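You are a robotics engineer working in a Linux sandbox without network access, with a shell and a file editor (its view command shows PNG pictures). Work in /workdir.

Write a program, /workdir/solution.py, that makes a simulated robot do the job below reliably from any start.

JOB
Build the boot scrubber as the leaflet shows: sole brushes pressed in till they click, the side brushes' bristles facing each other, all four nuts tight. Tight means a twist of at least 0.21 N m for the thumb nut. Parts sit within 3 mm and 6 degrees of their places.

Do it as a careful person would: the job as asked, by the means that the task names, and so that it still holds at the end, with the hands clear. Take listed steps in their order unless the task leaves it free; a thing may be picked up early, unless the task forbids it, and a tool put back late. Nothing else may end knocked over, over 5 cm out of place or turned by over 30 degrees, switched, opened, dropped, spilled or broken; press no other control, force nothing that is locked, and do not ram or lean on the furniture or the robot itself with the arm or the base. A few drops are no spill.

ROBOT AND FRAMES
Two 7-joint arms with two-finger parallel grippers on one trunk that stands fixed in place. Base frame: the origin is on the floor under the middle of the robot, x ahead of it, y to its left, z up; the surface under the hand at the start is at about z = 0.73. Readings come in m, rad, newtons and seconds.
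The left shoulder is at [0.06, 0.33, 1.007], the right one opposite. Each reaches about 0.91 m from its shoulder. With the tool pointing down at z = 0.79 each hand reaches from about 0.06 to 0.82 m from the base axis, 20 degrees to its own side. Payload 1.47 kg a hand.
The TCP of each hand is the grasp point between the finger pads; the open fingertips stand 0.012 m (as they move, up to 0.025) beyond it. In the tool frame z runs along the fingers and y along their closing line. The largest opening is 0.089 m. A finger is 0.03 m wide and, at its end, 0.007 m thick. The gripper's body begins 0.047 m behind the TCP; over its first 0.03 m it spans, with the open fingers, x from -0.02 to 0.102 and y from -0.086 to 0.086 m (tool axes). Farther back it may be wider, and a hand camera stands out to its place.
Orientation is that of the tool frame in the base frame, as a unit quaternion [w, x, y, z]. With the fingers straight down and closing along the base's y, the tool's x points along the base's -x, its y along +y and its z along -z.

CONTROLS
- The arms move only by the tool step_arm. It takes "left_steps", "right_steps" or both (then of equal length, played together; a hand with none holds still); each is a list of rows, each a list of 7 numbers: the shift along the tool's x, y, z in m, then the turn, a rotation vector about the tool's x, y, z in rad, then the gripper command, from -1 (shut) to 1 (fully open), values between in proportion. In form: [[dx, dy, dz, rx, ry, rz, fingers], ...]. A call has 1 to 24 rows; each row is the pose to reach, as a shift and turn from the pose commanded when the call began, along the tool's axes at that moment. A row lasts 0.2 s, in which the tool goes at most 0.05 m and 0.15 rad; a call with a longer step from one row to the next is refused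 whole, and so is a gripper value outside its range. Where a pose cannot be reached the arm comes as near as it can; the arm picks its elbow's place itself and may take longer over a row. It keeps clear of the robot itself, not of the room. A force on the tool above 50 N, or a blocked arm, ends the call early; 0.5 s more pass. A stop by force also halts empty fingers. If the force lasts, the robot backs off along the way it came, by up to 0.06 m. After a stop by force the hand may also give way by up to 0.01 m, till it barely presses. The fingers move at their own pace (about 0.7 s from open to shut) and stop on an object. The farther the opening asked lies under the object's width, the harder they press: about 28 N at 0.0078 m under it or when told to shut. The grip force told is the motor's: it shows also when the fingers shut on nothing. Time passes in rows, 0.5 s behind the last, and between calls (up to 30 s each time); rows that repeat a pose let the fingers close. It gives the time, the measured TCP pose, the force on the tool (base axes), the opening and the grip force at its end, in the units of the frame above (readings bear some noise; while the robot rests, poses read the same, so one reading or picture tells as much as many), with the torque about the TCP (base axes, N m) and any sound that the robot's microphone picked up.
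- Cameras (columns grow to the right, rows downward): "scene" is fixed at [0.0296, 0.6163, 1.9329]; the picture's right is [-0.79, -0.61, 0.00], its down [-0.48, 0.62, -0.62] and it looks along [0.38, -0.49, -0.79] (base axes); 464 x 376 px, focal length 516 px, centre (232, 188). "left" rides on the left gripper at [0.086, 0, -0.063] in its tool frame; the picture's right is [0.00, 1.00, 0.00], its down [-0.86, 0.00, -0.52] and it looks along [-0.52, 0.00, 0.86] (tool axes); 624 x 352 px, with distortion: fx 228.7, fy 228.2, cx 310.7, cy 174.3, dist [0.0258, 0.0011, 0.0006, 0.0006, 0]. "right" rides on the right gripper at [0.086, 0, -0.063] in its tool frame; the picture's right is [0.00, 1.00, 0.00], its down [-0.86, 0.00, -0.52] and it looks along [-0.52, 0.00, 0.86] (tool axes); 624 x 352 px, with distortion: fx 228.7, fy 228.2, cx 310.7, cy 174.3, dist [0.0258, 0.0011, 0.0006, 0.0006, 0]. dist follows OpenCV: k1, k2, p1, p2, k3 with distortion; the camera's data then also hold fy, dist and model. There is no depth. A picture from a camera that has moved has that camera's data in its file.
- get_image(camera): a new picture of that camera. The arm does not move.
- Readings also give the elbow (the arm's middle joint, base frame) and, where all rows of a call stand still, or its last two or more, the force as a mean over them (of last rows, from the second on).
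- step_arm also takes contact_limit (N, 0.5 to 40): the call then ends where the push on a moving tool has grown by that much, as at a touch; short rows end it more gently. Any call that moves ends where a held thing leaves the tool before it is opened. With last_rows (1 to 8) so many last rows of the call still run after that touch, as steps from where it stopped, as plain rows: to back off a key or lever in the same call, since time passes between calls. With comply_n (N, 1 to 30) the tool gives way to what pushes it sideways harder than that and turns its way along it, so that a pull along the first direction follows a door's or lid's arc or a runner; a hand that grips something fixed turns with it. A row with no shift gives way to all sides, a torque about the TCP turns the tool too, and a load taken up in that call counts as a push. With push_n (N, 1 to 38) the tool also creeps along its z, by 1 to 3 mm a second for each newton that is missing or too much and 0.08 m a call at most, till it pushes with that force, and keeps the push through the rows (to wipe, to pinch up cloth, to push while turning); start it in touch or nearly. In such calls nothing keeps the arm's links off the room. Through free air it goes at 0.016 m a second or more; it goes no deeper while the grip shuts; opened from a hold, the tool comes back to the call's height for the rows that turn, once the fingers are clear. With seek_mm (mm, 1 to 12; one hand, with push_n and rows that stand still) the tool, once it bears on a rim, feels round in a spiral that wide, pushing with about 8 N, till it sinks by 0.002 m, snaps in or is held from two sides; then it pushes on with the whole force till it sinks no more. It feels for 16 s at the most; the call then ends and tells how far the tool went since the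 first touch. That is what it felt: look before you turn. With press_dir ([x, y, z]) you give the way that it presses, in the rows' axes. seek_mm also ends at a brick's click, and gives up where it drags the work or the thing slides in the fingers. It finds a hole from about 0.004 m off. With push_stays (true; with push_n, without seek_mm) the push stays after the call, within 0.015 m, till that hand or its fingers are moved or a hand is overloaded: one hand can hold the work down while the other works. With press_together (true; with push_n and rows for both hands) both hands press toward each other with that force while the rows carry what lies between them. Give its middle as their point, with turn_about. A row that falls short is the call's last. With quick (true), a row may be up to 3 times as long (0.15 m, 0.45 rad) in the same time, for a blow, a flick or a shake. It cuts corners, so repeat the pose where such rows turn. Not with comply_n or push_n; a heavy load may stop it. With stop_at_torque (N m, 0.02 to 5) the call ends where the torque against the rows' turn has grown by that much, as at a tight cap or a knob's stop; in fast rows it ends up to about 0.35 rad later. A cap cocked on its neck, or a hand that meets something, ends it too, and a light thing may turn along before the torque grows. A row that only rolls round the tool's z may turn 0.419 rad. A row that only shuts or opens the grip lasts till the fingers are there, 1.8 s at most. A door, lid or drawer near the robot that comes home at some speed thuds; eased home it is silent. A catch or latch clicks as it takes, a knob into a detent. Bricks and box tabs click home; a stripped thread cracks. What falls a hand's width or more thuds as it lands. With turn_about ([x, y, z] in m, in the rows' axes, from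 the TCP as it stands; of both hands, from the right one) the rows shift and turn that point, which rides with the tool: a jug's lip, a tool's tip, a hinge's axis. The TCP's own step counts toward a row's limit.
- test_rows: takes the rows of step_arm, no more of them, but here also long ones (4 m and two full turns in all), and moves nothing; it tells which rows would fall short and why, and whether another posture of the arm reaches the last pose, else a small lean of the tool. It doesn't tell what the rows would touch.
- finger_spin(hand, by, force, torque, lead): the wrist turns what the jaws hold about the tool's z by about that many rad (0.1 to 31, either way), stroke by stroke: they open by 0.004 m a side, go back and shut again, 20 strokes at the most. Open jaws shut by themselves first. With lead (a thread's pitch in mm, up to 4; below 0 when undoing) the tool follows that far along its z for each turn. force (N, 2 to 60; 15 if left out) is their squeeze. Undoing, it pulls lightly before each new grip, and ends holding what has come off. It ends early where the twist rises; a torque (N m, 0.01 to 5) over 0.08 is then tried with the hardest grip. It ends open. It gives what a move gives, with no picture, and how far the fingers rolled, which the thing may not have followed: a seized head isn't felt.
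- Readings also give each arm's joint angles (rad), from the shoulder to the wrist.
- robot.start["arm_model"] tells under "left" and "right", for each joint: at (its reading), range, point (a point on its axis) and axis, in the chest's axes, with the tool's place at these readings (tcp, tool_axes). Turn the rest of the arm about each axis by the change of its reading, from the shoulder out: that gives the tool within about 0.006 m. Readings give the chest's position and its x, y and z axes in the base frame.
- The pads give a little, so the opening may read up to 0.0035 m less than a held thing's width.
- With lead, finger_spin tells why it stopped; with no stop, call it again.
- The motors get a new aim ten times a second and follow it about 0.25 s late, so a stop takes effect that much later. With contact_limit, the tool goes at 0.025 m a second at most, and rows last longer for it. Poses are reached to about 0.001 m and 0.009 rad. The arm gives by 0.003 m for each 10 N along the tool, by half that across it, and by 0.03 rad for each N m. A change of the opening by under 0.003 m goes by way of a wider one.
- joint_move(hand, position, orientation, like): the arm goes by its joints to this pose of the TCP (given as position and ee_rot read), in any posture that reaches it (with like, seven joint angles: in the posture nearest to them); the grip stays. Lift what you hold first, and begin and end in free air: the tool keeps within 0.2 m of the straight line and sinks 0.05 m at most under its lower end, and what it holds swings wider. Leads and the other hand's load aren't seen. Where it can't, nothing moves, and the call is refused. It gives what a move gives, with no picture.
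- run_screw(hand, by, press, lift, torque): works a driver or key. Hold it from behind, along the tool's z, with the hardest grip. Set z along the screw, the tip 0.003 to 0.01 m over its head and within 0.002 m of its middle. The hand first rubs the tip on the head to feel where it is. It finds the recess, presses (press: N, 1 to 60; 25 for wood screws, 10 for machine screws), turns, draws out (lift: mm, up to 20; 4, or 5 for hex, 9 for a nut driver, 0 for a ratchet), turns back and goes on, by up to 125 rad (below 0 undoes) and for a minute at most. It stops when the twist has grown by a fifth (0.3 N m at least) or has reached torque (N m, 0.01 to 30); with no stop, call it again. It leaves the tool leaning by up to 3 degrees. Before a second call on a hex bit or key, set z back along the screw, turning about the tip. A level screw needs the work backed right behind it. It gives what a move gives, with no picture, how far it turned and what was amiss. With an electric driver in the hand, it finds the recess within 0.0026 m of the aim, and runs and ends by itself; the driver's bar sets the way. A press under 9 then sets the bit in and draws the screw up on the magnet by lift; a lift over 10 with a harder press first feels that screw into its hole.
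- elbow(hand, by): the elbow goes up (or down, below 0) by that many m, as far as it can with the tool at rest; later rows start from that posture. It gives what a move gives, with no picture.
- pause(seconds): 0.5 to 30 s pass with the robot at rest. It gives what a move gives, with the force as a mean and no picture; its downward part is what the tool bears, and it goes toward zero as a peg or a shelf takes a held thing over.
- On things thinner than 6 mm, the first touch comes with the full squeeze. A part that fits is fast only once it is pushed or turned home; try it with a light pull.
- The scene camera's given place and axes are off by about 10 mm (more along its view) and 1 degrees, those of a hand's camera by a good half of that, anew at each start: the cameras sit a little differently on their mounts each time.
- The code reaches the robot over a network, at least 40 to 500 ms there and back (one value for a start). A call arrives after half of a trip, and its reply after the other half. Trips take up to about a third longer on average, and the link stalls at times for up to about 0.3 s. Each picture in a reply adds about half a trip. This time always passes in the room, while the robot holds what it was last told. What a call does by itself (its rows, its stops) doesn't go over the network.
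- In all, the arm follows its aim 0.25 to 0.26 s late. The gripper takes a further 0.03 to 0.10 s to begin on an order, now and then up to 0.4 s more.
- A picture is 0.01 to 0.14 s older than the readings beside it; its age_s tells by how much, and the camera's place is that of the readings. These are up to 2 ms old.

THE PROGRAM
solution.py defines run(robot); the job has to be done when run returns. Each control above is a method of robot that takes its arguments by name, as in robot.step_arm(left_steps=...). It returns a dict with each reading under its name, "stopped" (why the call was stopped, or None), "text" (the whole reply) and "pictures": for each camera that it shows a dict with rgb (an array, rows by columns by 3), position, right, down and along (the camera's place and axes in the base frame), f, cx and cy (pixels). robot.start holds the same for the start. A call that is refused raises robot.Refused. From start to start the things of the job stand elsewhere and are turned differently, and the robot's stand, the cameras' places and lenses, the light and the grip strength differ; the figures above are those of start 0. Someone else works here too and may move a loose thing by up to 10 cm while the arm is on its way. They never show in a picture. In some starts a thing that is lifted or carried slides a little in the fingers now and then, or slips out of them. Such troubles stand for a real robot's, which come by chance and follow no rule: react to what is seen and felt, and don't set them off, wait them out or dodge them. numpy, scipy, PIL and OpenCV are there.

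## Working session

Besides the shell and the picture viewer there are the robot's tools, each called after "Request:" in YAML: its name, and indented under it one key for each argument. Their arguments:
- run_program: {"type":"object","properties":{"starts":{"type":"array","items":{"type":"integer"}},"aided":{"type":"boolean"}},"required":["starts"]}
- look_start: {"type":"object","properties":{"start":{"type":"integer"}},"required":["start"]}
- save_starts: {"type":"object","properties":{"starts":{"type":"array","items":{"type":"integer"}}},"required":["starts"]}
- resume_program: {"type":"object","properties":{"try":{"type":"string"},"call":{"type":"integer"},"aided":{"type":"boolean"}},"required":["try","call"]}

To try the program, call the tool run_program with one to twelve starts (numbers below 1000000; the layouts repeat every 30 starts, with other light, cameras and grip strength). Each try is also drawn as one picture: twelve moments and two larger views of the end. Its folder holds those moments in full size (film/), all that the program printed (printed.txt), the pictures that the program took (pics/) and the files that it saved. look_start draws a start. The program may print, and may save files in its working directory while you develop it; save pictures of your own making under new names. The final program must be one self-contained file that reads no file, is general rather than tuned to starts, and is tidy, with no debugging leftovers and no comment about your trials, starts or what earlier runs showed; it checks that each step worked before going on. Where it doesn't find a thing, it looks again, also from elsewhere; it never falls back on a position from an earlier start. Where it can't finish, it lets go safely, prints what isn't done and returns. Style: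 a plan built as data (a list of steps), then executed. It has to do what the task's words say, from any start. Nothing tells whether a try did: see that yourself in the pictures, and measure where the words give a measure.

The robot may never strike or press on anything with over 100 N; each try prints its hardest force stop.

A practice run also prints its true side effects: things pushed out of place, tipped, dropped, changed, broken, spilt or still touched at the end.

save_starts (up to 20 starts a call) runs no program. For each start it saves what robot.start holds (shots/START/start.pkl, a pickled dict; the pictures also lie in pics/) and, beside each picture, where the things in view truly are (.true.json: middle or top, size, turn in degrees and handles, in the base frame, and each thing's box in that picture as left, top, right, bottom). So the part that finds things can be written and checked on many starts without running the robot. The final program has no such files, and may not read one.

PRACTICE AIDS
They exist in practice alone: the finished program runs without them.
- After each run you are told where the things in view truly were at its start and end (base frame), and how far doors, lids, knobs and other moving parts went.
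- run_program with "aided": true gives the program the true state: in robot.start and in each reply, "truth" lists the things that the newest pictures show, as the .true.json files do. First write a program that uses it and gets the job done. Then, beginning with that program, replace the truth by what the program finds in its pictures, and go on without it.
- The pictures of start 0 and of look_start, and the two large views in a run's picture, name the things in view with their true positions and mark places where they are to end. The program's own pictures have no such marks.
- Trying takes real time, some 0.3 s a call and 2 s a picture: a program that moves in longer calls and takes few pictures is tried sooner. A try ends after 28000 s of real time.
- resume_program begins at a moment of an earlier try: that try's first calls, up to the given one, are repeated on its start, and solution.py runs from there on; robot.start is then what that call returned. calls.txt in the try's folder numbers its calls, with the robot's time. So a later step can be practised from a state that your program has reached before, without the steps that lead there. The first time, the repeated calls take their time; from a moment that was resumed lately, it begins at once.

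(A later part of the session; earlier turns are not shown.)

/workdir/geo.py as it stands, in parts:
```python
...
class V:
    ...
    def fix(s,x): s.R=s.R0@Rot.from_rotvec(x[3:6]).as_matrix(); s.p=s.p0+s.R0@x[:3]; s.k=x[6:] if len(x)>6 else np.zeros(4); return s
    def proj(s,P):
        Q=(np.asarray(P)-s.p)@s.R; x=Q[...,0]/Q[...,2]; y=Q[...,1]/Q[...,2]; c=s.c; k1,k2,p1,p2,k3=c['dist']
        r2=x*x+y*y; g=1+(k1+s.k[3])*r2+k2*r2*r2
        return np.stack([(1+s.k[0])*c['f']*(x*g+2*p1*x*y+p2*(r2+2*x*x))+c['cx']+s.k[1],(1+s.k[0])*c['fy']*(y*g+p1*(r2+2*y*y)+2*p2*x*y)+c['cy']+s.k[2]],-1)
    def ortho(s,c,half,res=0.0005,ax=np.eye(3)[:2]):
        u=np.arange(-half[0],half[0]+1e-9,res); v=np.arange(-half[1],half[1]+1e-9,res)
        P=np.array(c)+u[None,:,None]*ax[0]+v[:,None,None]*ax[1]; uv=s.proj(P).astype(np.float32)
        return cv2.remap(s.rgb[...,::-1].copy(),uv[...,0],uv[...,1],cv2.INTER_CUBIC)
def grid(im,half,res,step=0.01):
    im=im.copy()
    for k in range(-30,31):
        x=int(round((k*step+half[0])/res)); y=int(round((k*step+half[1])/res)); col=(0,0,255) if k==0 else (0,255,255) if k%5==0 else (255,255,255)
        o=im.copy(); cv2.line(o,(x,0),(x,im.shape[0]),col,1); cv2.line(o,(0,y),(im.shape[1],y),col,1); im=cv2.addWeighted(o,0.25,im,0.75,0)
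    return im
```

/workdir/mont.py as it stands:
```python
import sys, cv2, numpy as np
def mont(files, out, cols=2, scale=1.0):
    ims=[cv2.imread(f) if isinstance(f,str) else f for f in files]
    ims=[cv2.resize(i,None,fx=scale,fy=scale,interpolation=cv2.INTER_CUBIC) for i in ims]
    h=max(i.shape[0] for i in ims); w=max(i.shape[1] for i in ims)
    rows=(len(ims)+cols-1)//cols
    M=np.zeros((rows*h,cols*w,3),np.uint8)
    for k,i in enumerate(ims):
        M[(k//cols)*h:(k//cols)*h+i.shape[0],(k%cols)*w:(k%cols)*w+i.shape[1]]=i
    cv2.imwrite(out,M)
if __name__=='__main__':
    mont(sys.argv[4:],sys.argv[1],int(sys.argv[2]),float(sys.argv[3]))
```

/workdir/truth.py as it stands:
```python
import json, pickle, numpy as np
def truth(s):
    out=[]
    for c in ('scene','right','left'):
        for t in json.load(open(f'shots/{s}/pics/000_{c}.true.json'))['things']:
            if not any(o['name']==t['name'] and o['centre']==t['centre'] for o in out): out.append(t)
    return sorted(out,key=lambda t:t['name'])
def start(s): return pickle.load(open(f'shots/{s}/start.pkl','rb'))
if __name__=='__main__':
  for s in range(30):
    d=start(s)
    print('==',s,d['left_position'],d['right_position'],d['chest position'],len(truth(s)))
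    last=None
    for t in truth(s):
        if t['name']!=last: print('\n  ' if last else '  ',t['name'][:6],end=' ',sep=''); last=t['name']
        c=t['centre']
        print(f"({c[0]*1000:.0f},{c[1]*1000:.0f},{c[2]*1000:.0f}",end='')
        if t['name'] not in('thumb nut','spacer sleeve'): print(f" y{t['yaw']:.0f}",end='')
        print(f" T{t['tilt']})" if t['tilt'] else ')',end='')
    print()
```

View /workdir/v/a.png

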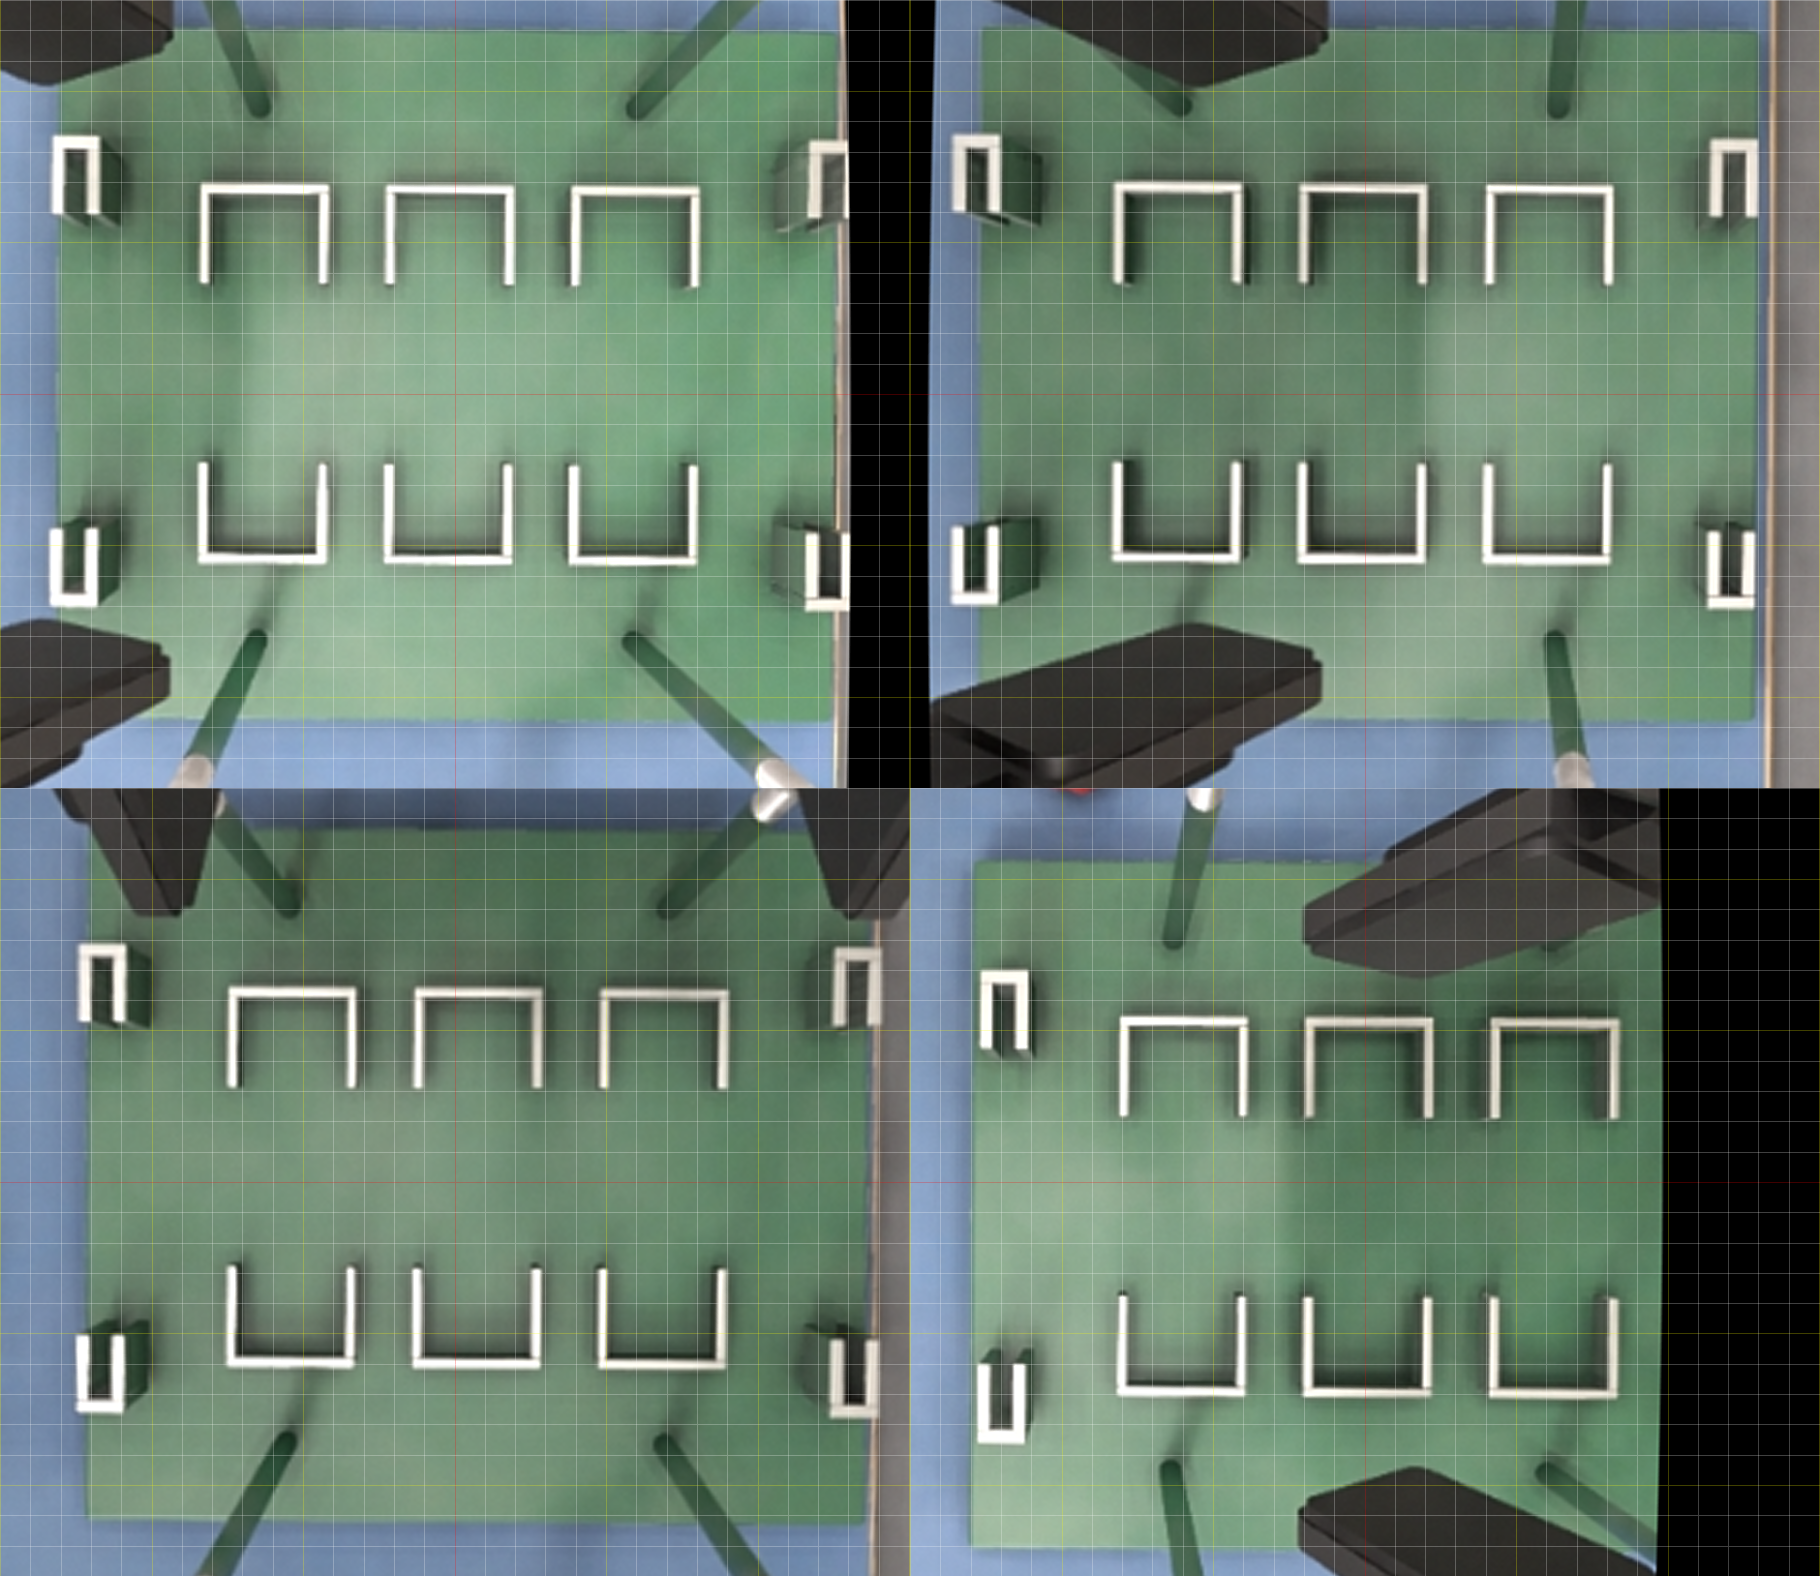

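```bash
cd /workdir; cat > ba0.py <<'E'
from geo import *
import sys
names=['pitch','hw','end','zp','sx','shw','send','zs']
g0=np.array([.061,.020,.0615,.757,.116,.0055,.072,.775])
def segs(g):
    pitch,hw,end,zp,sx,shw,send,zs=g; S=[]
    for cx in (-pitch,0,pitch):
        for s in (-1,1):
            S.append(([cx-.015,s*end,zp],[cx+.015,s*end,zp],.003))
            for e in (-1,1): S.append(([cx+e*hw,s*.034,zp],[cx+e*hw,s*.056,zp],.003))
    for cx in (-sx,sx):
        for s in (-1,1):
            S.append(([cx-.001,s*send,zs],[cx+.001,s*send,zs],.004))
            for e in (-1,1): S.append(([cx+e*shw,s*.054,zs],[cx+e*shw,s*.066,zs],.004))
    return S
def pts(g):
    P=[];N=[]
    for a,b,w in segs(g):
        a=np.array(a);b=np.array(b); d=(b-a)/np.linalg.norm(b-a); n=np.array([-d[1],d[0],0])
        for t in np.linspace(0,1,4): P.append(a+(b-a)*t); N.append(n)
    return np.array(P),np.array(N)
def place(P,b): return P@Rot.from_rotvec([0,0,b[2]]).as_matrix().T+[b[0],b[1],0]
def white(v): return v.rgb.min(2).astype(np.float32)
def samp(im,uv): return map_coordinates(im,[uv[...,1],uv[...,0]],order=1,cval=0)
def ridge(v,P,N,rng):
    t=np.arange(-rng-.004,rng+.004,.0002)
    uv=v.proj(P[:,None]+t[None,:,None]*N[:,None]); W=samp(white(v),uv)
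    k=np.arange(-20,21)*.0002; ker=(1-(k/.0016)**2)*np.exp(-k**2/2/.0016**2); ker-=ker.mean(); ker/=np.abs(ker).sum()/2
    r=np.array([np.convolve(w,ker,'valid') for w in W]); i=r.argmax(1); ok=(i>0)&(i<r.shape[1]-1)&(r.max(1)>25); i=np.clip(i,1,r.shape[1]-2); ar=np.arange(len(r))
    d=(r[ar,i-1]-r[ar,i+1])/(2*(r[ar,i-1]-2*r[ar,i]+r[ar,i+1])-1e-9); tt=t[i+20]+d*.0002
    q=v.proj(P+tt[:,None]*N); tan=v.proj(P+tt[:,None]*N+np.cross(N,[0,0,.001]))-q; tan/=np.linalg.norm(tan,axis=1)[:,None]
    return ok,q,np.c_[-tan[:,1],tan[:,0]]
def calib(vs,b0,freeg=True,intr=False):
    g=g0.copy(); x=np.zeros(10); b=np.array([*b0,0.]); P,N=pts(g); off=[]
    for v in vs:
        v.fix(x); w=white(v); w=w-cv2.GaussianBlur(w,(0,0),4); best=max((samp(w,v.proj(place(P[:72],b)+[dx,dy,0])).sum(),dx,dy) for dx in np.arange(-.016,.016,.001) for dy in np.arange(-.016,.016,.001)); off.append([best[1],best[2],0])
    for it in range(6):
        P,N=pts(g); ms=[ridge(v,place(P,b)+(o if it==0 else 0),N,.004 if it<2 else .002) for v,o in zip(vs,off)]
        def res(z):
            P=place(pts(z[13:])[0],z[10:13]); out=[]
            for v,(ok,q,n) in zip(vs,ms): out.append((((v.fix(z[:10]).proj(P)-q)*n).sum(1))[ok])
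            return np.concatenate(out+[z[6:10]*(0 if intr else 1e4),(z[13:]-g0)*(1 if freeg else 1e6)])
        r=least_squares(res,np.r_[x,b,g],loss='cauchy',f_scale=.3,x_scale='jac'); x,b,g=r.x[:10],r.x[10:13],r.x[13:]
    e=res(r.x); print('x',x*1e3,'\nb',b*1e3,'\ng',dict(zip(names,np.round(g*1e3,2).tolist())),'med',np.median(abs(e)),len(e))
    P=place(pts(g)[0],b)
    for v,(ok,q,n) in zip(vs,ms):
        f=lambda t:(((v.proj(P+t)-q)*n).sum(1))[ok]
        print('   ',v.f[-10:],ok.sum(),np.round(least_squares(f,np.zeros(3),loss='cauchy',f_scale=.3).x*1e3,2))
    return x,b,g
if __name__=='__main__':
  for tcp in (False,True):
    calib([V(f'runs/005_start0/calR{k}.pkl',tcp) for k in range(12)],[.565,-.005])
    calib([V(f'runs/005_start0/calL{k}.pkl',tcp) for k in range(7)],[.565,-.005])
  calib([V(f'runs/005_start0/calR{k}.pkl',False) for k in range(12)],[.565,-.005],intr=True)
E
python3 ba0.py
```

```text
x [-6.9569 -1.4431 -5.7978  1.0184 -1.7612  6.4528  0.0004 -0.     -0.     -0.0008] 
b [565.3473  -4.3364  -0.5694] 
g {'pitch': 62.04, 'hw': 19.91, 'end': 61.92, 'zp': 759.58, 'sx': 120.05, 'shw': 5.54, 'send': 72.58, 'zs': 771.51} med 0.10856987822207867 1378
    /calR0.pkl 120 [ 0.06 -0.01 -0.24]
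    /calR1.pkl 120 [ 0.1  -0.05 -0.15]
    /calR2.pkl 96 [-0.03 -0.14  0.26]
    /calR3.pkl 120 [ 0.14 -0.24 -0.04]
    /calR4.pkl 102 [0.11 0.24 0.06]
    /calR5.pkl 120 [-0.2   0.1   0.03]
    /calR6.pkl 120 [0.01 0.3  0.12]
    /calR7.pkl 120 [-0.11 -0.1   0.05]
    /calR8.pkl 120 [ 0.09  0.01 -0.  ]
    /calR9.pkl 119 [ 0.09 -0.04 -0.1 ]
    calR10.pkl 105 [-0.28  0.   -0.13]
    calR11.pkl 104 [-0.07  0.29  0.13]
x [-1.428  -1.8087 -1.8967 -2.685  -4.1298  2.3804 -0.0003 -0.     -0.      0.0003] 
b [564.4049  -4.8182   0.5087] 
g {'pitch': 62.24, 'hw': 19.97, 'end': 62.11, 'zp': 759.16, 'sx': 120.35, 'shw': 5.56, 'send': 72.72, 'zs': 771.37} med 0.06737482247617503 810
    /calL0.pkl 120 [ 0.18 -0.01 -0.09]
    /calL1.pkl 120 [-0.02 -0.05 -0.08]
    /calL2.pkl 120 [-0.04  0.07 -0.11]
    /calL3.pkl 99 [-0.02  0.02 -0.15]
    /calL4.pkl 120 [ 0.05 -0.01  0.19]
    /calL5.pkl 120 [-0.04  0.03  0.07]
    /calL6.pkl 99 [0.04 0.1  0.1 ]
x [-6.5249 -1.8084 -4.9391  1.5257 -3.076   7.3337 -0.0007 -0.     -0.      0.0005] 
b [565.0727  -4.7403  -1.4599] 
g {'pitch': 61.98, 'hw': 19.89, 'end': 61.84, 'zp': 758.71, 'sx': 119.94, 'shw': 5.53, 'send': 72.47, 'zs': 770.65} med 0.13786533717760535 1378
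    /calR0.pkl 120 [ 0.11 -0.33 -0.34]
    /calR1.pkl 120 [ 0.03 -0.1  -0.13]
    /calR2.pkl 96 [-0.03 -0.02  0.13]
    /calR3.pkl 120 [ 0.06 -0.01 -0.05]
    /calR4.pkl 102 [ 0.08 -0.12 -0.17]
    /calR5.pkl 120 [ 0.28 -0.28  0.32]
    /calR6.pkl 120 [-0.18  0.34  0.06]
    /calR7.pkl 120 [0.09 0.35 0.23]
    /calR8.pkl 120 [-0.    0.67  0.33]
    /calR9.pkl 119 [ 0.14 -0.24  0.15]
    calR10.pkl 105 [-0.17  0.02 -0.13]
    calR11.pkl 104 [-0.16  0.38 -0.29]
x [-1.3168 -2.3171 -2.4508 -3.6011 -4.5607  5.7145 -0.0006 -0.     -0.      0.0004] 
b [565.1351  -4.7236  -2.8706] 
g {'pitch': 62.45, 'hw': 20.04, 'end': 62.31, 'zp': 758.84, 'sx': 120.78, 'shw': 5.58, 'send': 72.95, 'zs': 771.09} med 0.0838252598292296 810
    /calL0.pkl 120 [ 0.29 -0.04 -0.55]
    /calL1.pkl 120 [-0.1  -0.05  0.03]
    /calL2.pkl 120 [-0.02  0.06  0.1 ]
    /calL3.pkl 99 [-0.02 -0.    0.04]
    /calL4.pkl 120 [ 0.1  -0.03  0.13]
    /calL5.pkl 120 [-0.06 -0.02  0.03]
    /calL6.pkl 99 [ 0.09  0.   -0.11]
x [  -7.4492   -1.742    -5.7755    1.6117   -2.3934    6.3854    0.0657 -635.3952 -448.3666   -1.5845] 
b [565.3512  -4.3309  -0.2796] 
g {'pitch': 62.04, 'hw': 19.91, 'end': 61.91, 'zp': 759.65, 'sx': 120.1, 'shw': 5.54, 'send': 72.61, 'zs': 771.55} med 0.10567493757670114 1378
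    /calR0.pkl 120 [ 0.07  0.08 -0.16]
    /calR1.pkl 120 [ 0.11 -0.04 -0.17]
    /calR2.pkl 96 [-0.03 -0.18  0.19]
    /calR3.pkl 120 [ 0.09 -0.22  0.04]
    /calR4.pkl 102 [0.09 0.27 0.03]
    /calR5.pkl 120 [-0.19  0.08 -0.  ]
    /calR6.pkl 120 [-0.    0.23  0.07]
    /calR7.pkl 120 [-0.09 -0.08  0.06]
    /calR8.pkl 120 [ 0.06  0.01 -0.07]
    /calR9.pkl 119 [ 0.09 -0.05 -0.08]
    calR10.pkl 105 [-0.26 -0.05 -0.15]
    calR11.pkl 104 [-0.07  0.28  0.19]
```

```bash
cd /workdir; sed -i 's/s.c=c; /c["cx"]-=.5; c["cy"]-=.5; s.c=c; /' geo.py; cat > cal0.py <<'E'
from ba0 import *
import ba0
ba0.g0[:]=[.062,.020,.062,.759,.120,.0055,.0725,.771]
xr,br,_=calib([V(f'runs/005_start0/calR{k}.pkl') for k in range(12)],[.565,-.005],freeg=False)
xl,bl,_=calib([V(f'runs/005_start0/calL{k}.pkl') for k in range(7)],[.565,-.005],freeg=False)
pickle.dump((xr,xl,br,bl),open('cal0.pkl','wb'))
E
python3 cal0.py | grep -v pkl; python3 - <<'E'
from geo import *
from mont import mont
xr,xl,br,bl=pickle.load(open('cal0.pkl','rb'))
h=(0.015,0.015); r=0.0001
ims=[]
for k,sx,sy in [(3,-1,1),(6,1,1),(4,-1,1),(4,1,1),(11,-1,-1),(10,-1,-1),(9,1,-1),(2,-1,-1),(8,1,1),(8,1,-1)]:
    ims.append(grid(V(f'runs/005_start0/calR{k}.pkl').fix(xr).ortho([br[0]+sx*.065,br[1]+sy*.09,0.851],h,r),h,r,.001))
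# side views of a stud
h2=(0.015,0.06); r2=.0002; ims2=[]
for t,sx,sy in [('004_start0/base1',-1,1),('004_start0/base1',-1,-1),('004_start0/base0',1,1),('004_start0/base0',1,-1),('004_start0/base2',-1,1),('005_start0/calR4',-1,-1),('005_start0/calR4',1,-1)]:
    v=V(f'runs/{t}.pkl').fix(xr); c=np.array([br[0]+sx*.065,br[1]+sy*.09,.8]); d=c-v.p; d[2]=0; d/=np.linalg.norm(d)
    ims2.append(grid(v.ortho(c,h2,r2,np.array([[d[1],-d[0],0],[0,0,-1]])),h2,r2,.005))
mont(ims,'v/a.png',5); mont(ims2,'v/b.png',7,1.5)
E
```

```text
x [-7.2672 -1.8871 -5.2391  1.7975 -2.5226  6.5129  0.0008 -0.      0.     -0.0005] 
b [565.3704  -4.3348  -0.4578] 
g {'pitch': 62.0, 'hw': 20.0, 'end': 62.0, 'zp': 759.0, 'sx': 120.0, 'shw': 5.5, 'send': 72.5, 'zs': 771.0} med 0.1371351119348547 1378
x [-1.7932 -2.1743 -0.917  -1.9605 -4.6661  2.0546 -0.0003  0.      0.      0.0013] 
b [564.4182  -4.7856   1.0973] 
g {'pitch': 62.0, 'hw': 20.0, 'end': 62.0, 'zp': 759.0, 'sx': 120.0, 'shw': 5.5, 'send': 72.5, 'zs': 771.0} med 0.10539219639492374 811
```

View /workdir/v/a.png

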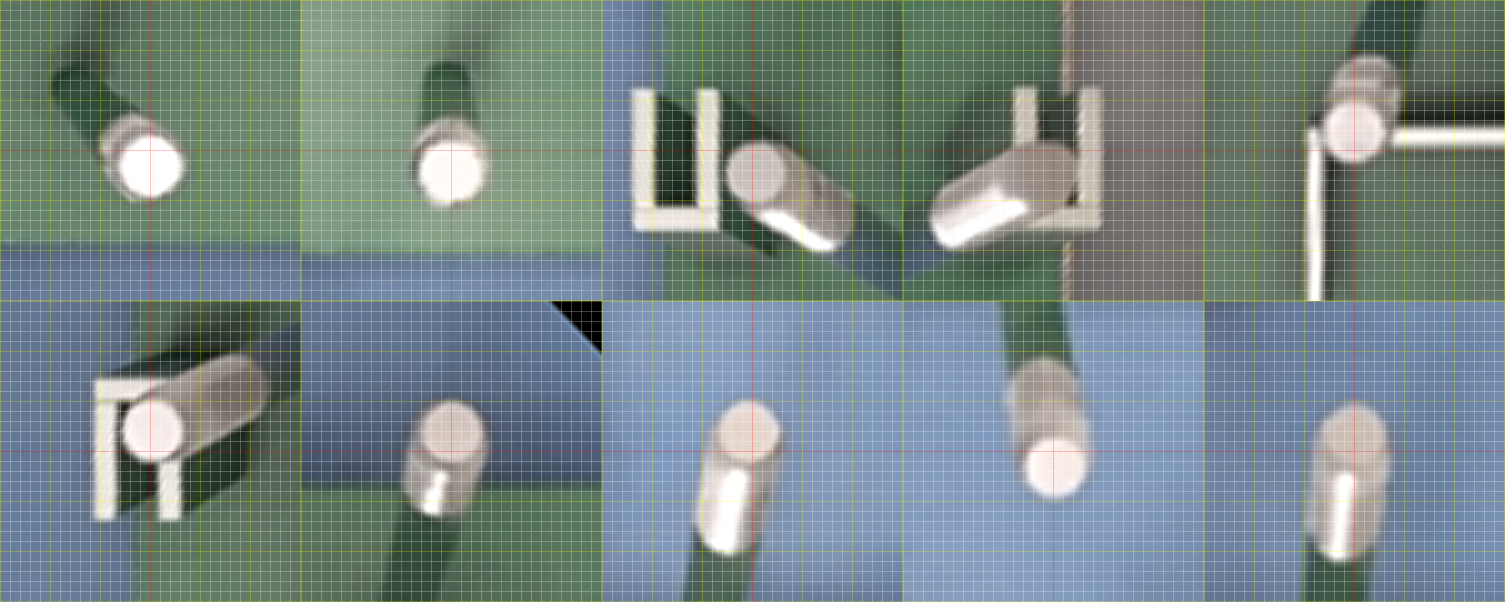

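View /workdir/v/b.png

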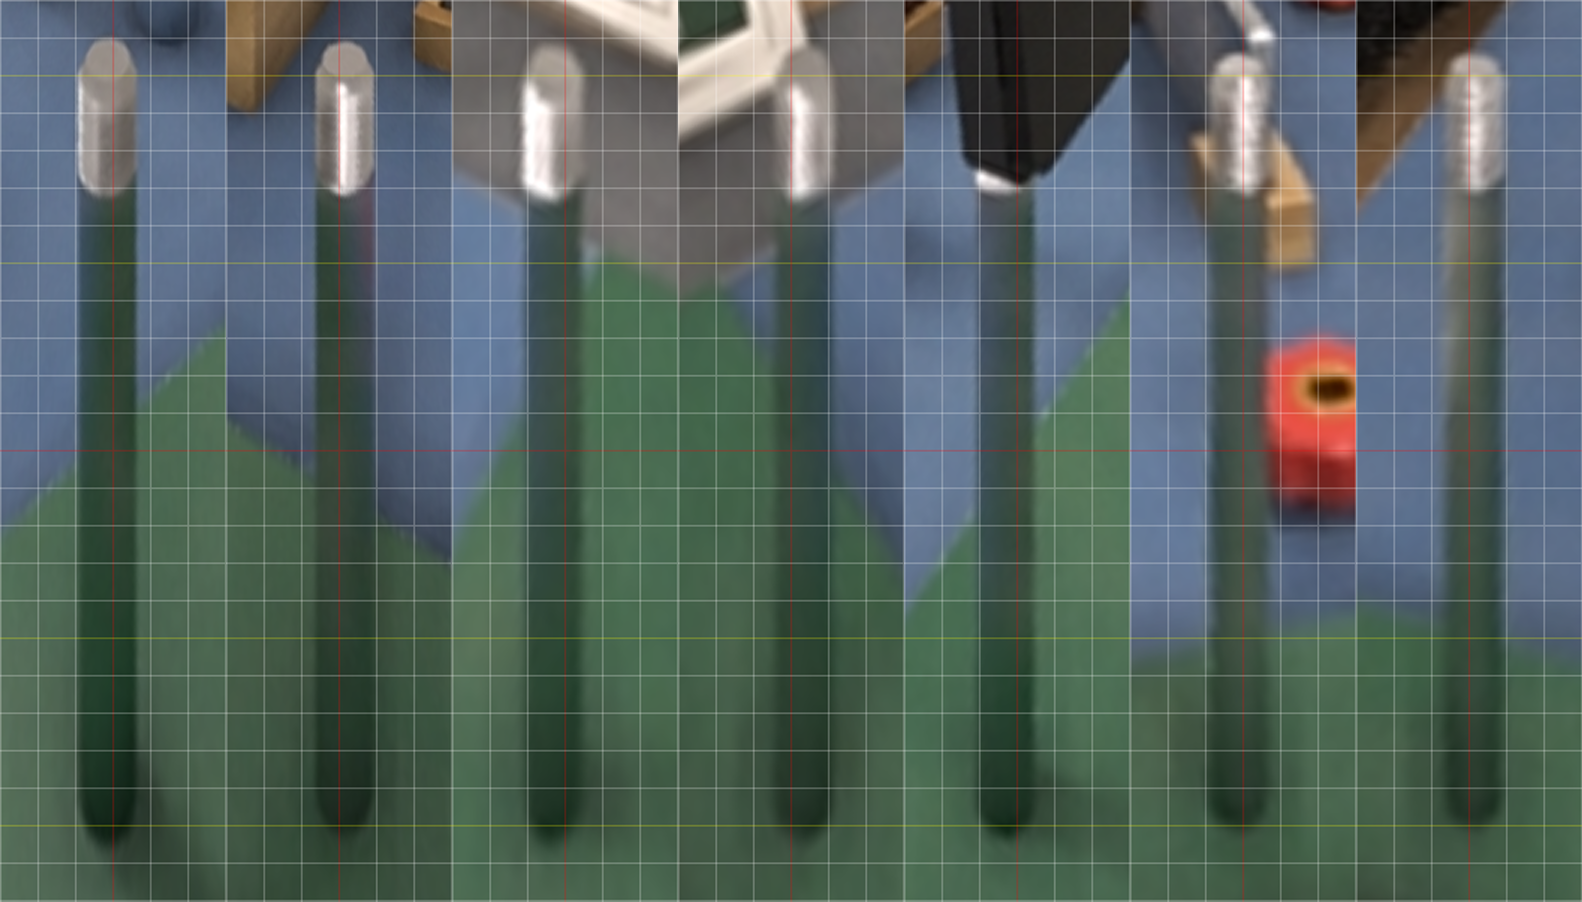

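```bash
cd /workdir; python3 - <<'E'
from geo import *
from mont import mont
xr,xl,br,bl=pickle.load(open('cal0.pkl','rb'))
R=lambda t:V(f'runs/005_start0/{t}.pkl').fix(xr); L=lambda t:V(f'runs/005_start0/{t}.pkl').fix(xl)
Y=np.array([[0,1.,0],[1,0,0]]); r=.00025
def o(v,c,h,ax=Y,r=r): return grid(v.ortho(c,h,r,np.array(ax)),h,r,.005)
h=(.105,.04)
ims=[o(R('side0'),[.598,-.285,.782],h),o(R('side1'),[.598,-.285,.782],h),
 o(R('side2'),[.5725,-.285,.762],h,[[0,1.,0],[0,0,-1]]), o(L('sole2'),[.547,.275,.762],h,[[0,1.,0],[0,0,-1]]),
 o(L('sole1'),[.565,.275,.756],h), o(L('sole0'),[.547+.085,.275,.762],h,[[0,1.,0],[0,0,-1]]),
 o(R('bar0'),[.46,-.305,.79],h), o(R('side1'),[.463,-.305,.762],h,[[0,1.,0],[0,0,-1]])]
mont(ims,'v/a.png',2)
h=(.02,.02); r=.0001
mont([o(L('sleeve0'),[.369,.091,.787],h,r=r),o(R('nut1'),[.415,-.191,.758],h,r=r),o(R('side1'),[.585,-.22,.782],h,r=r),o(V('runs/005_start8/nutT2.pkl'),[.334,-.525,.744],h,r=r)],'v/b.png',4)
E
```

```text
(no output)
```

View /workdir/v/a.png

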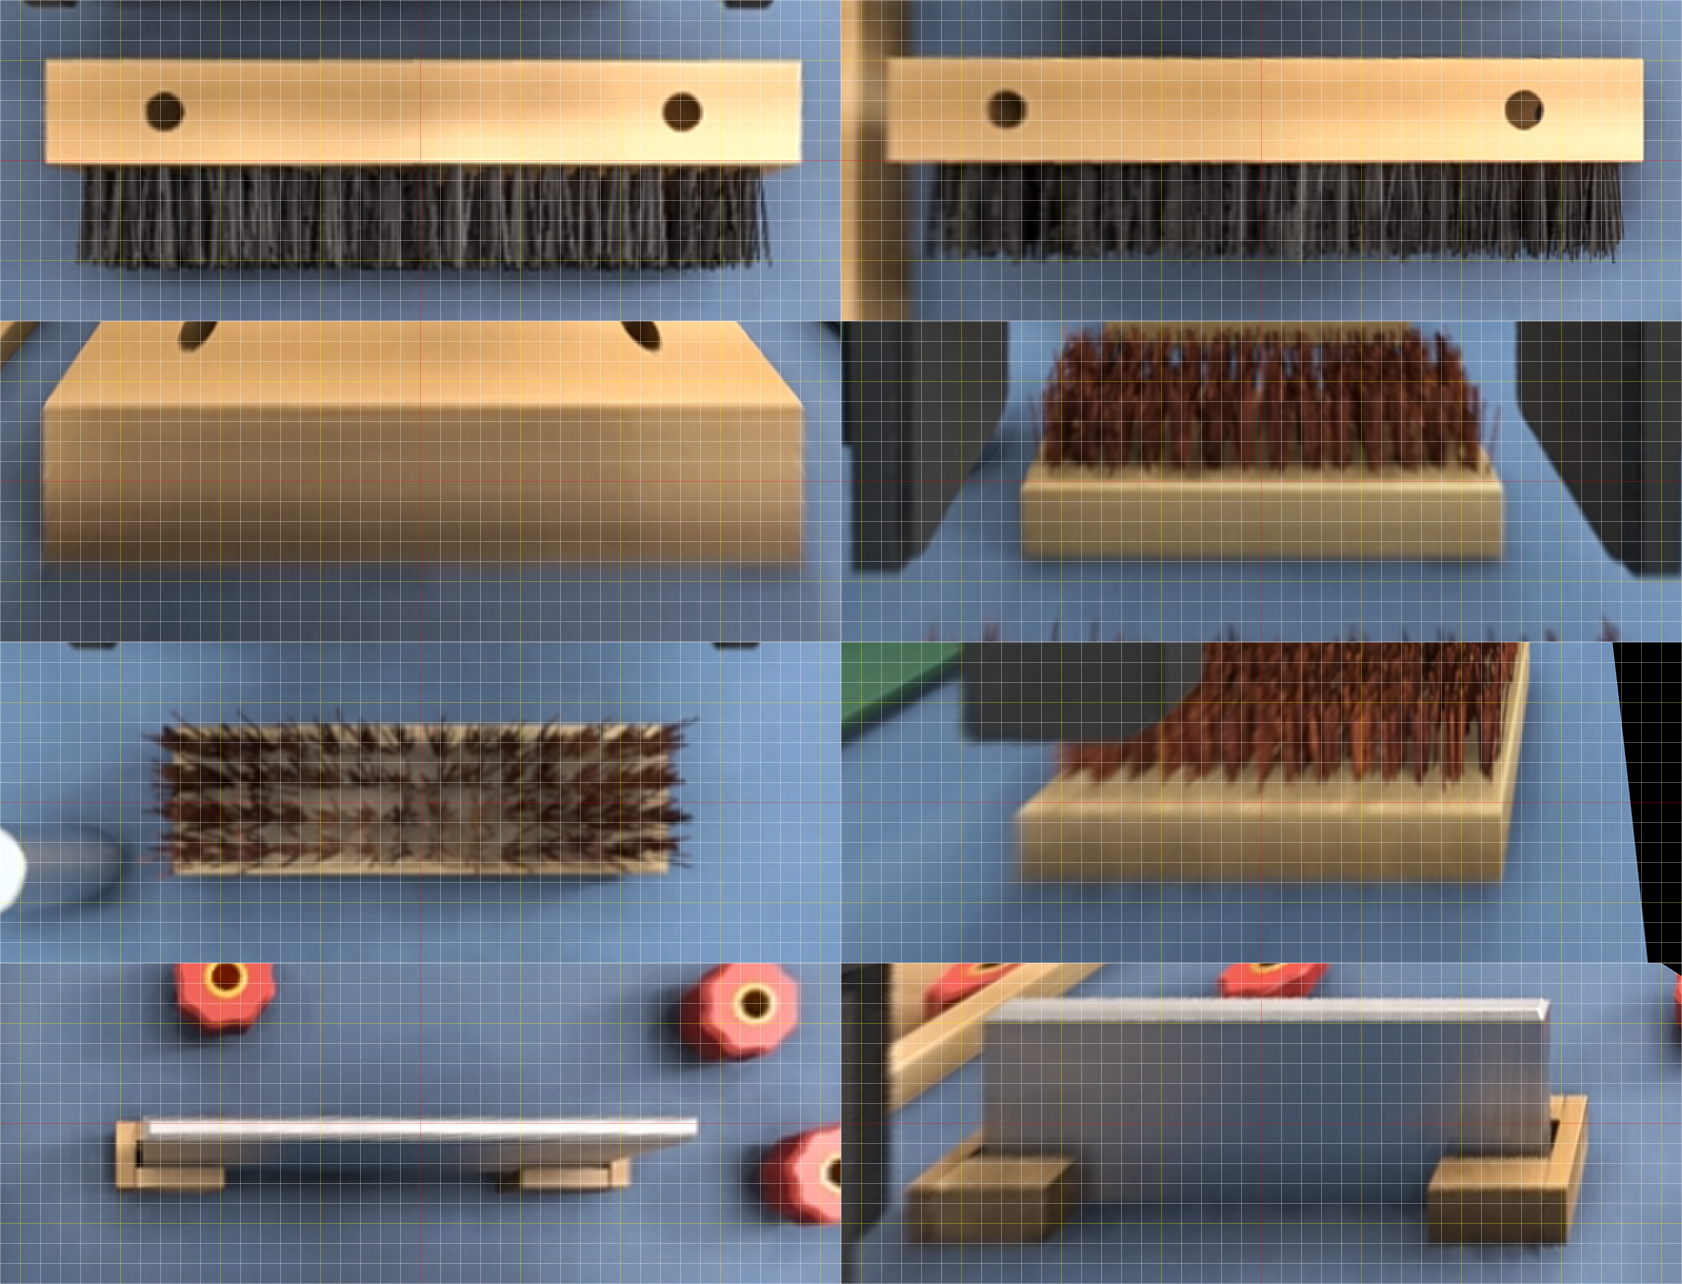

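View /workdir/v/b.png

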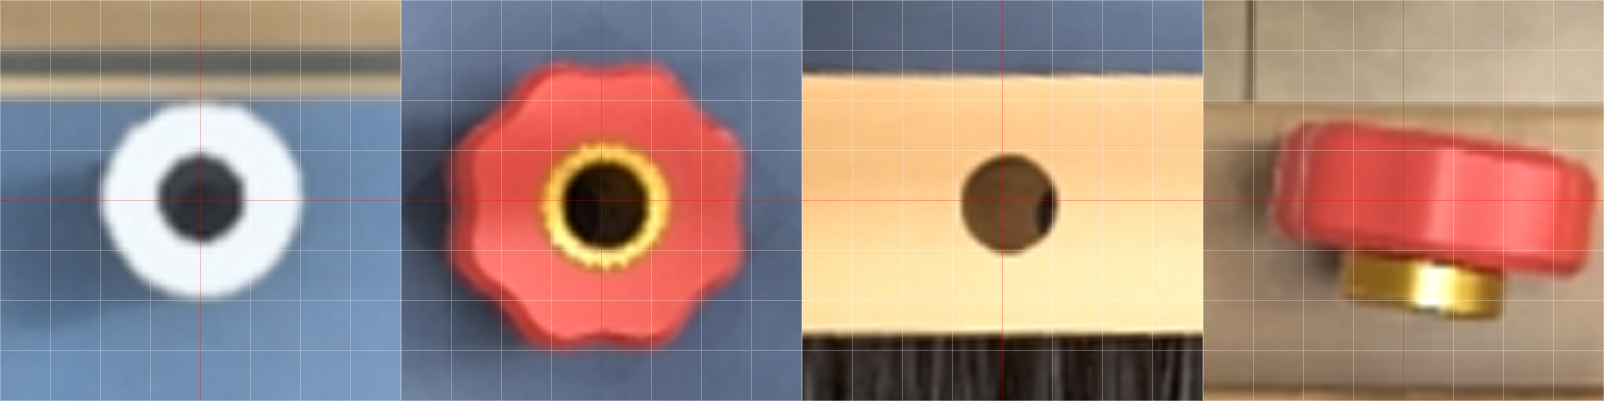

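```bash
cd /workdir; cat > lib1.py <<'E'
import numpy as np, cv2, time, pickle
from scipy.spatial.transform import Rotation as Rot
np.set_printoptions(suppress=True,linewidth=200,precision=4)
DOWN=np.diag([-1.,1,-1])
def rot(w): return cv2.Rodrigues(np.asarray(w,float))[0]
def log(R): return Rot.from_matrix(R).as_rotvec()
def Rz(a): return rot([0,0,a])
def Ry(a): return rot([0,a,0])
def q2R(q): return Rot.from_quat([q[1],q[2],q[3],q[0]]).as_matrix()
def R2q(R):
    q=Rot.from_matrix(R).as_quat(); return [float(q[3]),float(q[0]),float(q[1]),float(q[2])]
def tool(yaw,pitch=0): return Rz(yaw)@Ry(-pitch)@DOWN   # pitch>0 lifts the camera?
class Kin:
    def __init__(s,start,name):
        m=start['arm_model'][name]; s.c=np.array(start['chest position'])
        s.at=np.array(m['at']); s.rng=np.array(m['range']); s.pt=np.array(m['point'])+s.c
        s.ax=np.array(m['axis']); s.ax/=np.linalg.norm(s.ax,axis=1)[:,None]
        s.tcp=np.array(m['tcp'])+s.c; s.R=Rot.from_matrix(np.array(m['tool_axes']).T).as_matrix()
    def fk(s,q):
        R=np.eye(3); t=np.zeros(3); P=[];A=[]
        for i in range(7):
            P.append(R@s.pt[i]+t); A.append(R@s.ax[i])
            Ri=rot(s.ax[i]*(q[i]-s.at[i])); t=t+R@(s.pt[i]-Ri@s.pt[i]); R=R@Ri
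        return R@s.tcp+t,R@s.R,np.array(P),np.array(A)
    def ik(s,p,R,q0,free=(0,1,3,4,5,6)):
        q=np.array(q0,float); free=list(free)
        for it in range(60):
            pp,RR,P,A=s.fk(q); e=np.r_[p-pp,0.3*log(R@RR.T)]
            if np.linalg.norm(e)<1e-4: return q
            J=np.r_[np.cross(A,pp-P).T,0.3*A.T][:,free]
            d=J.T@np.linalg.solve(J@J.T+1e-4*np.eye(6),e); d*=min(1,0.4/np.abs(d).max()); q[free]+=d
        return None
class Arm:
    def __init__(s,robot,name):
        s.robot=robot; s.name=name; s.g=1.0; s.k=Kin(robot.start,name); s.take(robot.start); s.sg=1 if name=='left' else -1
    def take(s,r):
        s.r=r; s.p=np.array(r[s.name+'_position']); s.R=q2R(r[s.name+'_ee_rot']); s.F=np.array(r[s.name+'_contact_force'])
        s.gap=r[s.name+'_finger_gap']; s.q=np.array(r[s.name+'_joint angles']); return r
    def rep(s,tag,full=False):
        r=s.r; print(f"{tag} {s.name[0]} t={r['clock']} p={s.p} F={s.F} M={r[s.name+'_ft_torque']} gap={s.gap} gf={r[s.name+'_grip_force']} q={s.q}")
        ex=[l for l in r['text'].split('\n') if not l.startswith(('clock','left_','right_','chest')) and 'joints allow' not in l]
        if ex: print('    >>',' | '.join(ex))
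    def step(s,rows,tag='step',**kw):
        r=s.take(s.robot.step_arm(**{s.name+'_steps':[[float(x) for x in w] for w in rows]},**kw)); s.rep(tag); return r
    def go(s,p,R=None,step=0.03,turn=0.14,hold=0,tag='go',**kw):
        d=s.R.T@(np.array(p)-s.p); w=np.zeros(3) if R is None else log(s.R.T@R)
        n=max(1,int(np.ceil(max(np.linalg.norm(d)/step,np.linalg.norm(w)/turn))))
        rows=[[*(d*(i+1)/n),*(w*(i+1)/n),s.g] for i in range(n)]
        r=s.step(rows+[rows[-1]]*hold,tag,**kw)
        print('      err',np.round((s.p-p)*1e3,1),'' if R is None else np.round(log(s.R@R.T)*1e3,1)); return r
    def grip(s,w,n=1):
        s.g=float(np.clip(w/0.04445-1,-1,1)); return s.step([[0,0,0,0,0,0,s.g]]*n,'grip')
    def posture(s,p,R):
        d=np.array(p)-s.k.pt[0]; az=np.arctan2(d[1],d[0])
        q=s.k.ik(np.array(p),R,[-s.sg*az,0.2,0,1.9,0,1.0,0])
        if q is not None: q[6]=(q[6]+np.pi)%(2*np.pi)-np.pi
        return q
    def jm(s,p,R):
        q=s.posture(p,R); print('   like',q)
        s.take(s.robot.joint_move(hand=s.name,position=[float(x) for x in p],orientation=R2q(R),like=[float(x) for x in q])); s.rep('jm')
        print('      err',np.round((s.p-p)*1e3,1),np.round(log(s.R@R.T)*1e3,1))
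    def pause(s,t): s.take(s.robot.pause(seconds=t)); s.rep('pause')
    def snap(s,tag):
        r=s.robot.get_image(camera=s.name); pic=r['pictures'][s.name]
        pickle.dump({'pic':dict(pic),'p':s.p,'R':s.R,'gap':s.gap,'truth':r.get('truth')},open(f'{tag}.pkl','wb'))
        return r
def things(r,name): return [t for t in r['truth'] if t['name']==name]
E
sed -i 's/def tool(yaw,pitch=0): .*/def tool(yaw,pitch=0): return Rz(yaw)@Ry(pitch)@DOWN   # pitch>0 lifts the camera/' lib1.py
python3 - <<'E'
from lib1 import *
from truth import *
class Rb: start=start(0)
for n in ('left','right'):
    a=Arm(Rb,n)
    p,R,P,A=a.k.fk(np.zeros(7)); print(p,R,P-P[0],A,sep='\n')
    for p,y in [([.5,0,.9],0),([.5,0,.9],1.57),([.5,0,.9],-1.57),([.5,0,.9],3.14),([.5,.33*a.sg,.9],0),([.29,.33*a.sg,.77],0)]: print(p,y,a.posture(p,tool(y)))
print(tool(0,.3)@[.086,0,-.063])
E
```

```text
[-0.041   0.3301  1.8894]
[[-1.     -0.      0.0001]
 [ 0.     -1.      0.    ]
 [ 0.0001  0.      1.    ]]
[[ 0.      0.      0.    ]
 [ 0.      0.      0.    ]
 [ 0.      0.      0.293 ]
 [ 0.0525  0.      0.293 ]
 [-0.025   0.      0.6355]
 [-0.025   0.      0.6355]
 [-0.1011  0.      0.7325]]
[[ 0.      0.     -1.    ]
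 [ 0.0001  1.      0.    ]
 [-0.      0.     -1.    ]
 [ 0.0001  1.     -0.    ]
 [-0.0001 -0.0001 -1.    ]
 [ 0.0001  1.     -0.0001]
 [-0.0001 -0.     -1.    ]]
[0.5, 0, 0.9] 0 [ 0.6436  0.3286  0.      1.8155 -0.0002  0.9975 -2.4976]
[0.5, 0, 0.9] 1.57 [ 0.6435  0.3281  0.      1.8163 -0.      0.9971 -0.9279]
[0.5, 0, 0.9] -1.57 [ 0.6438  0.3284  0.      1.8158 -0.      0.9972  2.2155]
[0.5, 0, 0.9] 3.14 [ 0.6437  0.3281  0.      1.8163 -0.      0.9971  0.6423]
[0.5, 0.33, 0.9] 0 [ 0.0001 -0.0141  0.      2.2615 -0.      0.8941 -3.1413]
[0.29, 0.33, 0.77] 0 [ 0.0003 -0.3594  0.      3.0901  0.      0.4107 -3.1411]
[-0.0408 -0.3299  1.8894]
[[-1.      0.0001  0.0001]
 [-0.0001 -1.     -0.    ]
 [ 0.0001 -0.      1.    ]]
[[ 0.      0.      0.    ]
 [-0.      0.      0.    ]
 [ 0.      0.      0.293 ]
 [ 0.0526 -0.0001  0.293 ]
 [-0.0249  0.      0.6355]
 [-0.0249  0.      0.6355]
 [-0.1009  0.0001  0.7325]]
[[ 0.      0.      1.    ]
 [-0.      1.      0.    ]
 [ 0.      0.      1.    ]
 [ 0.      1.     -0.    ]
 [ 0.0002  0.0001  1.    ]
 [-0.      1.     -0.    ]
 [ 0.0001 -0.      1.    ]]
[0.5, 0, 0.9] 0 [ 0.6435  0.3281  0.      1.816  -0.0001  0.9976 -2.4981]
[0.5, 0, 0.9] 1.57 [0.6434 0.328  0.     1.8163 0.0001 0.9973 2.2149]
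[0.5, 0, 0.9] -1.57 [ 0.6434  0.3279  0.      1.8163  0.0001  0.9973 -0.9284]
[0.5, 0, 0.9] 3.14 [0.6434 0.3279 0.     1.8164 0.0001 0.9973 0.6449]
[0.5, -0.33, 0.9] 0 [-0.0003 -0.0143  0.      2.2616  0.0001  0.8943  3.1411]
[0.29, -0.33, 0.77] 0 [-0.0005 -0.3595  0.      3.0903  0.0001  0.4108  3.1408]
[-0.0635  0.      0.0856]
```

```bash
cd /workdir; cat lib1.py > solution.py; cat >> solution.py <<'E'
def run(robot):
    L=Arm(robot,'left'); R=Arm(robot,'right'); H=np.pi/2
    R.jm([0.45,-0.17,1.0],tool(0)); L.jm([0.45,0.03,1.03],tool(-H,-0.9)); L.snap('g0')
    R.pause(0.5);R.pause(1.0)
    R.grip(0.036); L.snap('g1'); R.jm([0.45,-0.2,1.0],tool(-H)); L.snap('g2'); R.grip(0.089); L.snap('g3'); R.grip(0.0); L.snap('g4')
    R.jm([0.45,-0.33,1.0],tool(-H)); R.grip(0.089)
    L.jm([0.48,0.275,0.9],tool(H)); L.pause(.5); L.pause(.5)
    for d in ([.0003,0,0],[.0003,0,0],[-.0003,0,0],[0,.0003,0],[0,-.0003,0],[0,0,.0003],[0,0,-.0003]):
        p=L.p.copy(); L.step([[*d,0,0,0,1]]); print('   moved',L.R.T@(L.p-p)*1e3)
    B=np.array([.565,-.005,0])
    # middle pocket, centre grasp
    L.grip(0.055)
    L.go([.48,.275,.80],tool(H)); L.go([.48,.275,.742+.004+.0241],tool(H),hold=1); L.snap('s0'); L.grip(0); L.snap('s1')
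    L.go([.48,.275,.90],tool(H)); L.snap('s2')
    L.go(B+[0,0,.90],tool(H)); L.go(B+[0,0,.80],tool(H)); L.go(B+[0,0,.791],tool(H),hold=1); L.snap('s3')
    for k in range(14):
        r=L.step([[0,0,.0015,0,0,0,-1]]*2,'down')
        if abs(L.F[2])>30: break
    L.snap('s4'); L.pause(1)
    L.go(L.p+[0,0,.006]); L.pause(.5); L.grip(.048); L.go(B+[0,0,.9]); L.snap('s5')
E
```

```text
(no output)
```

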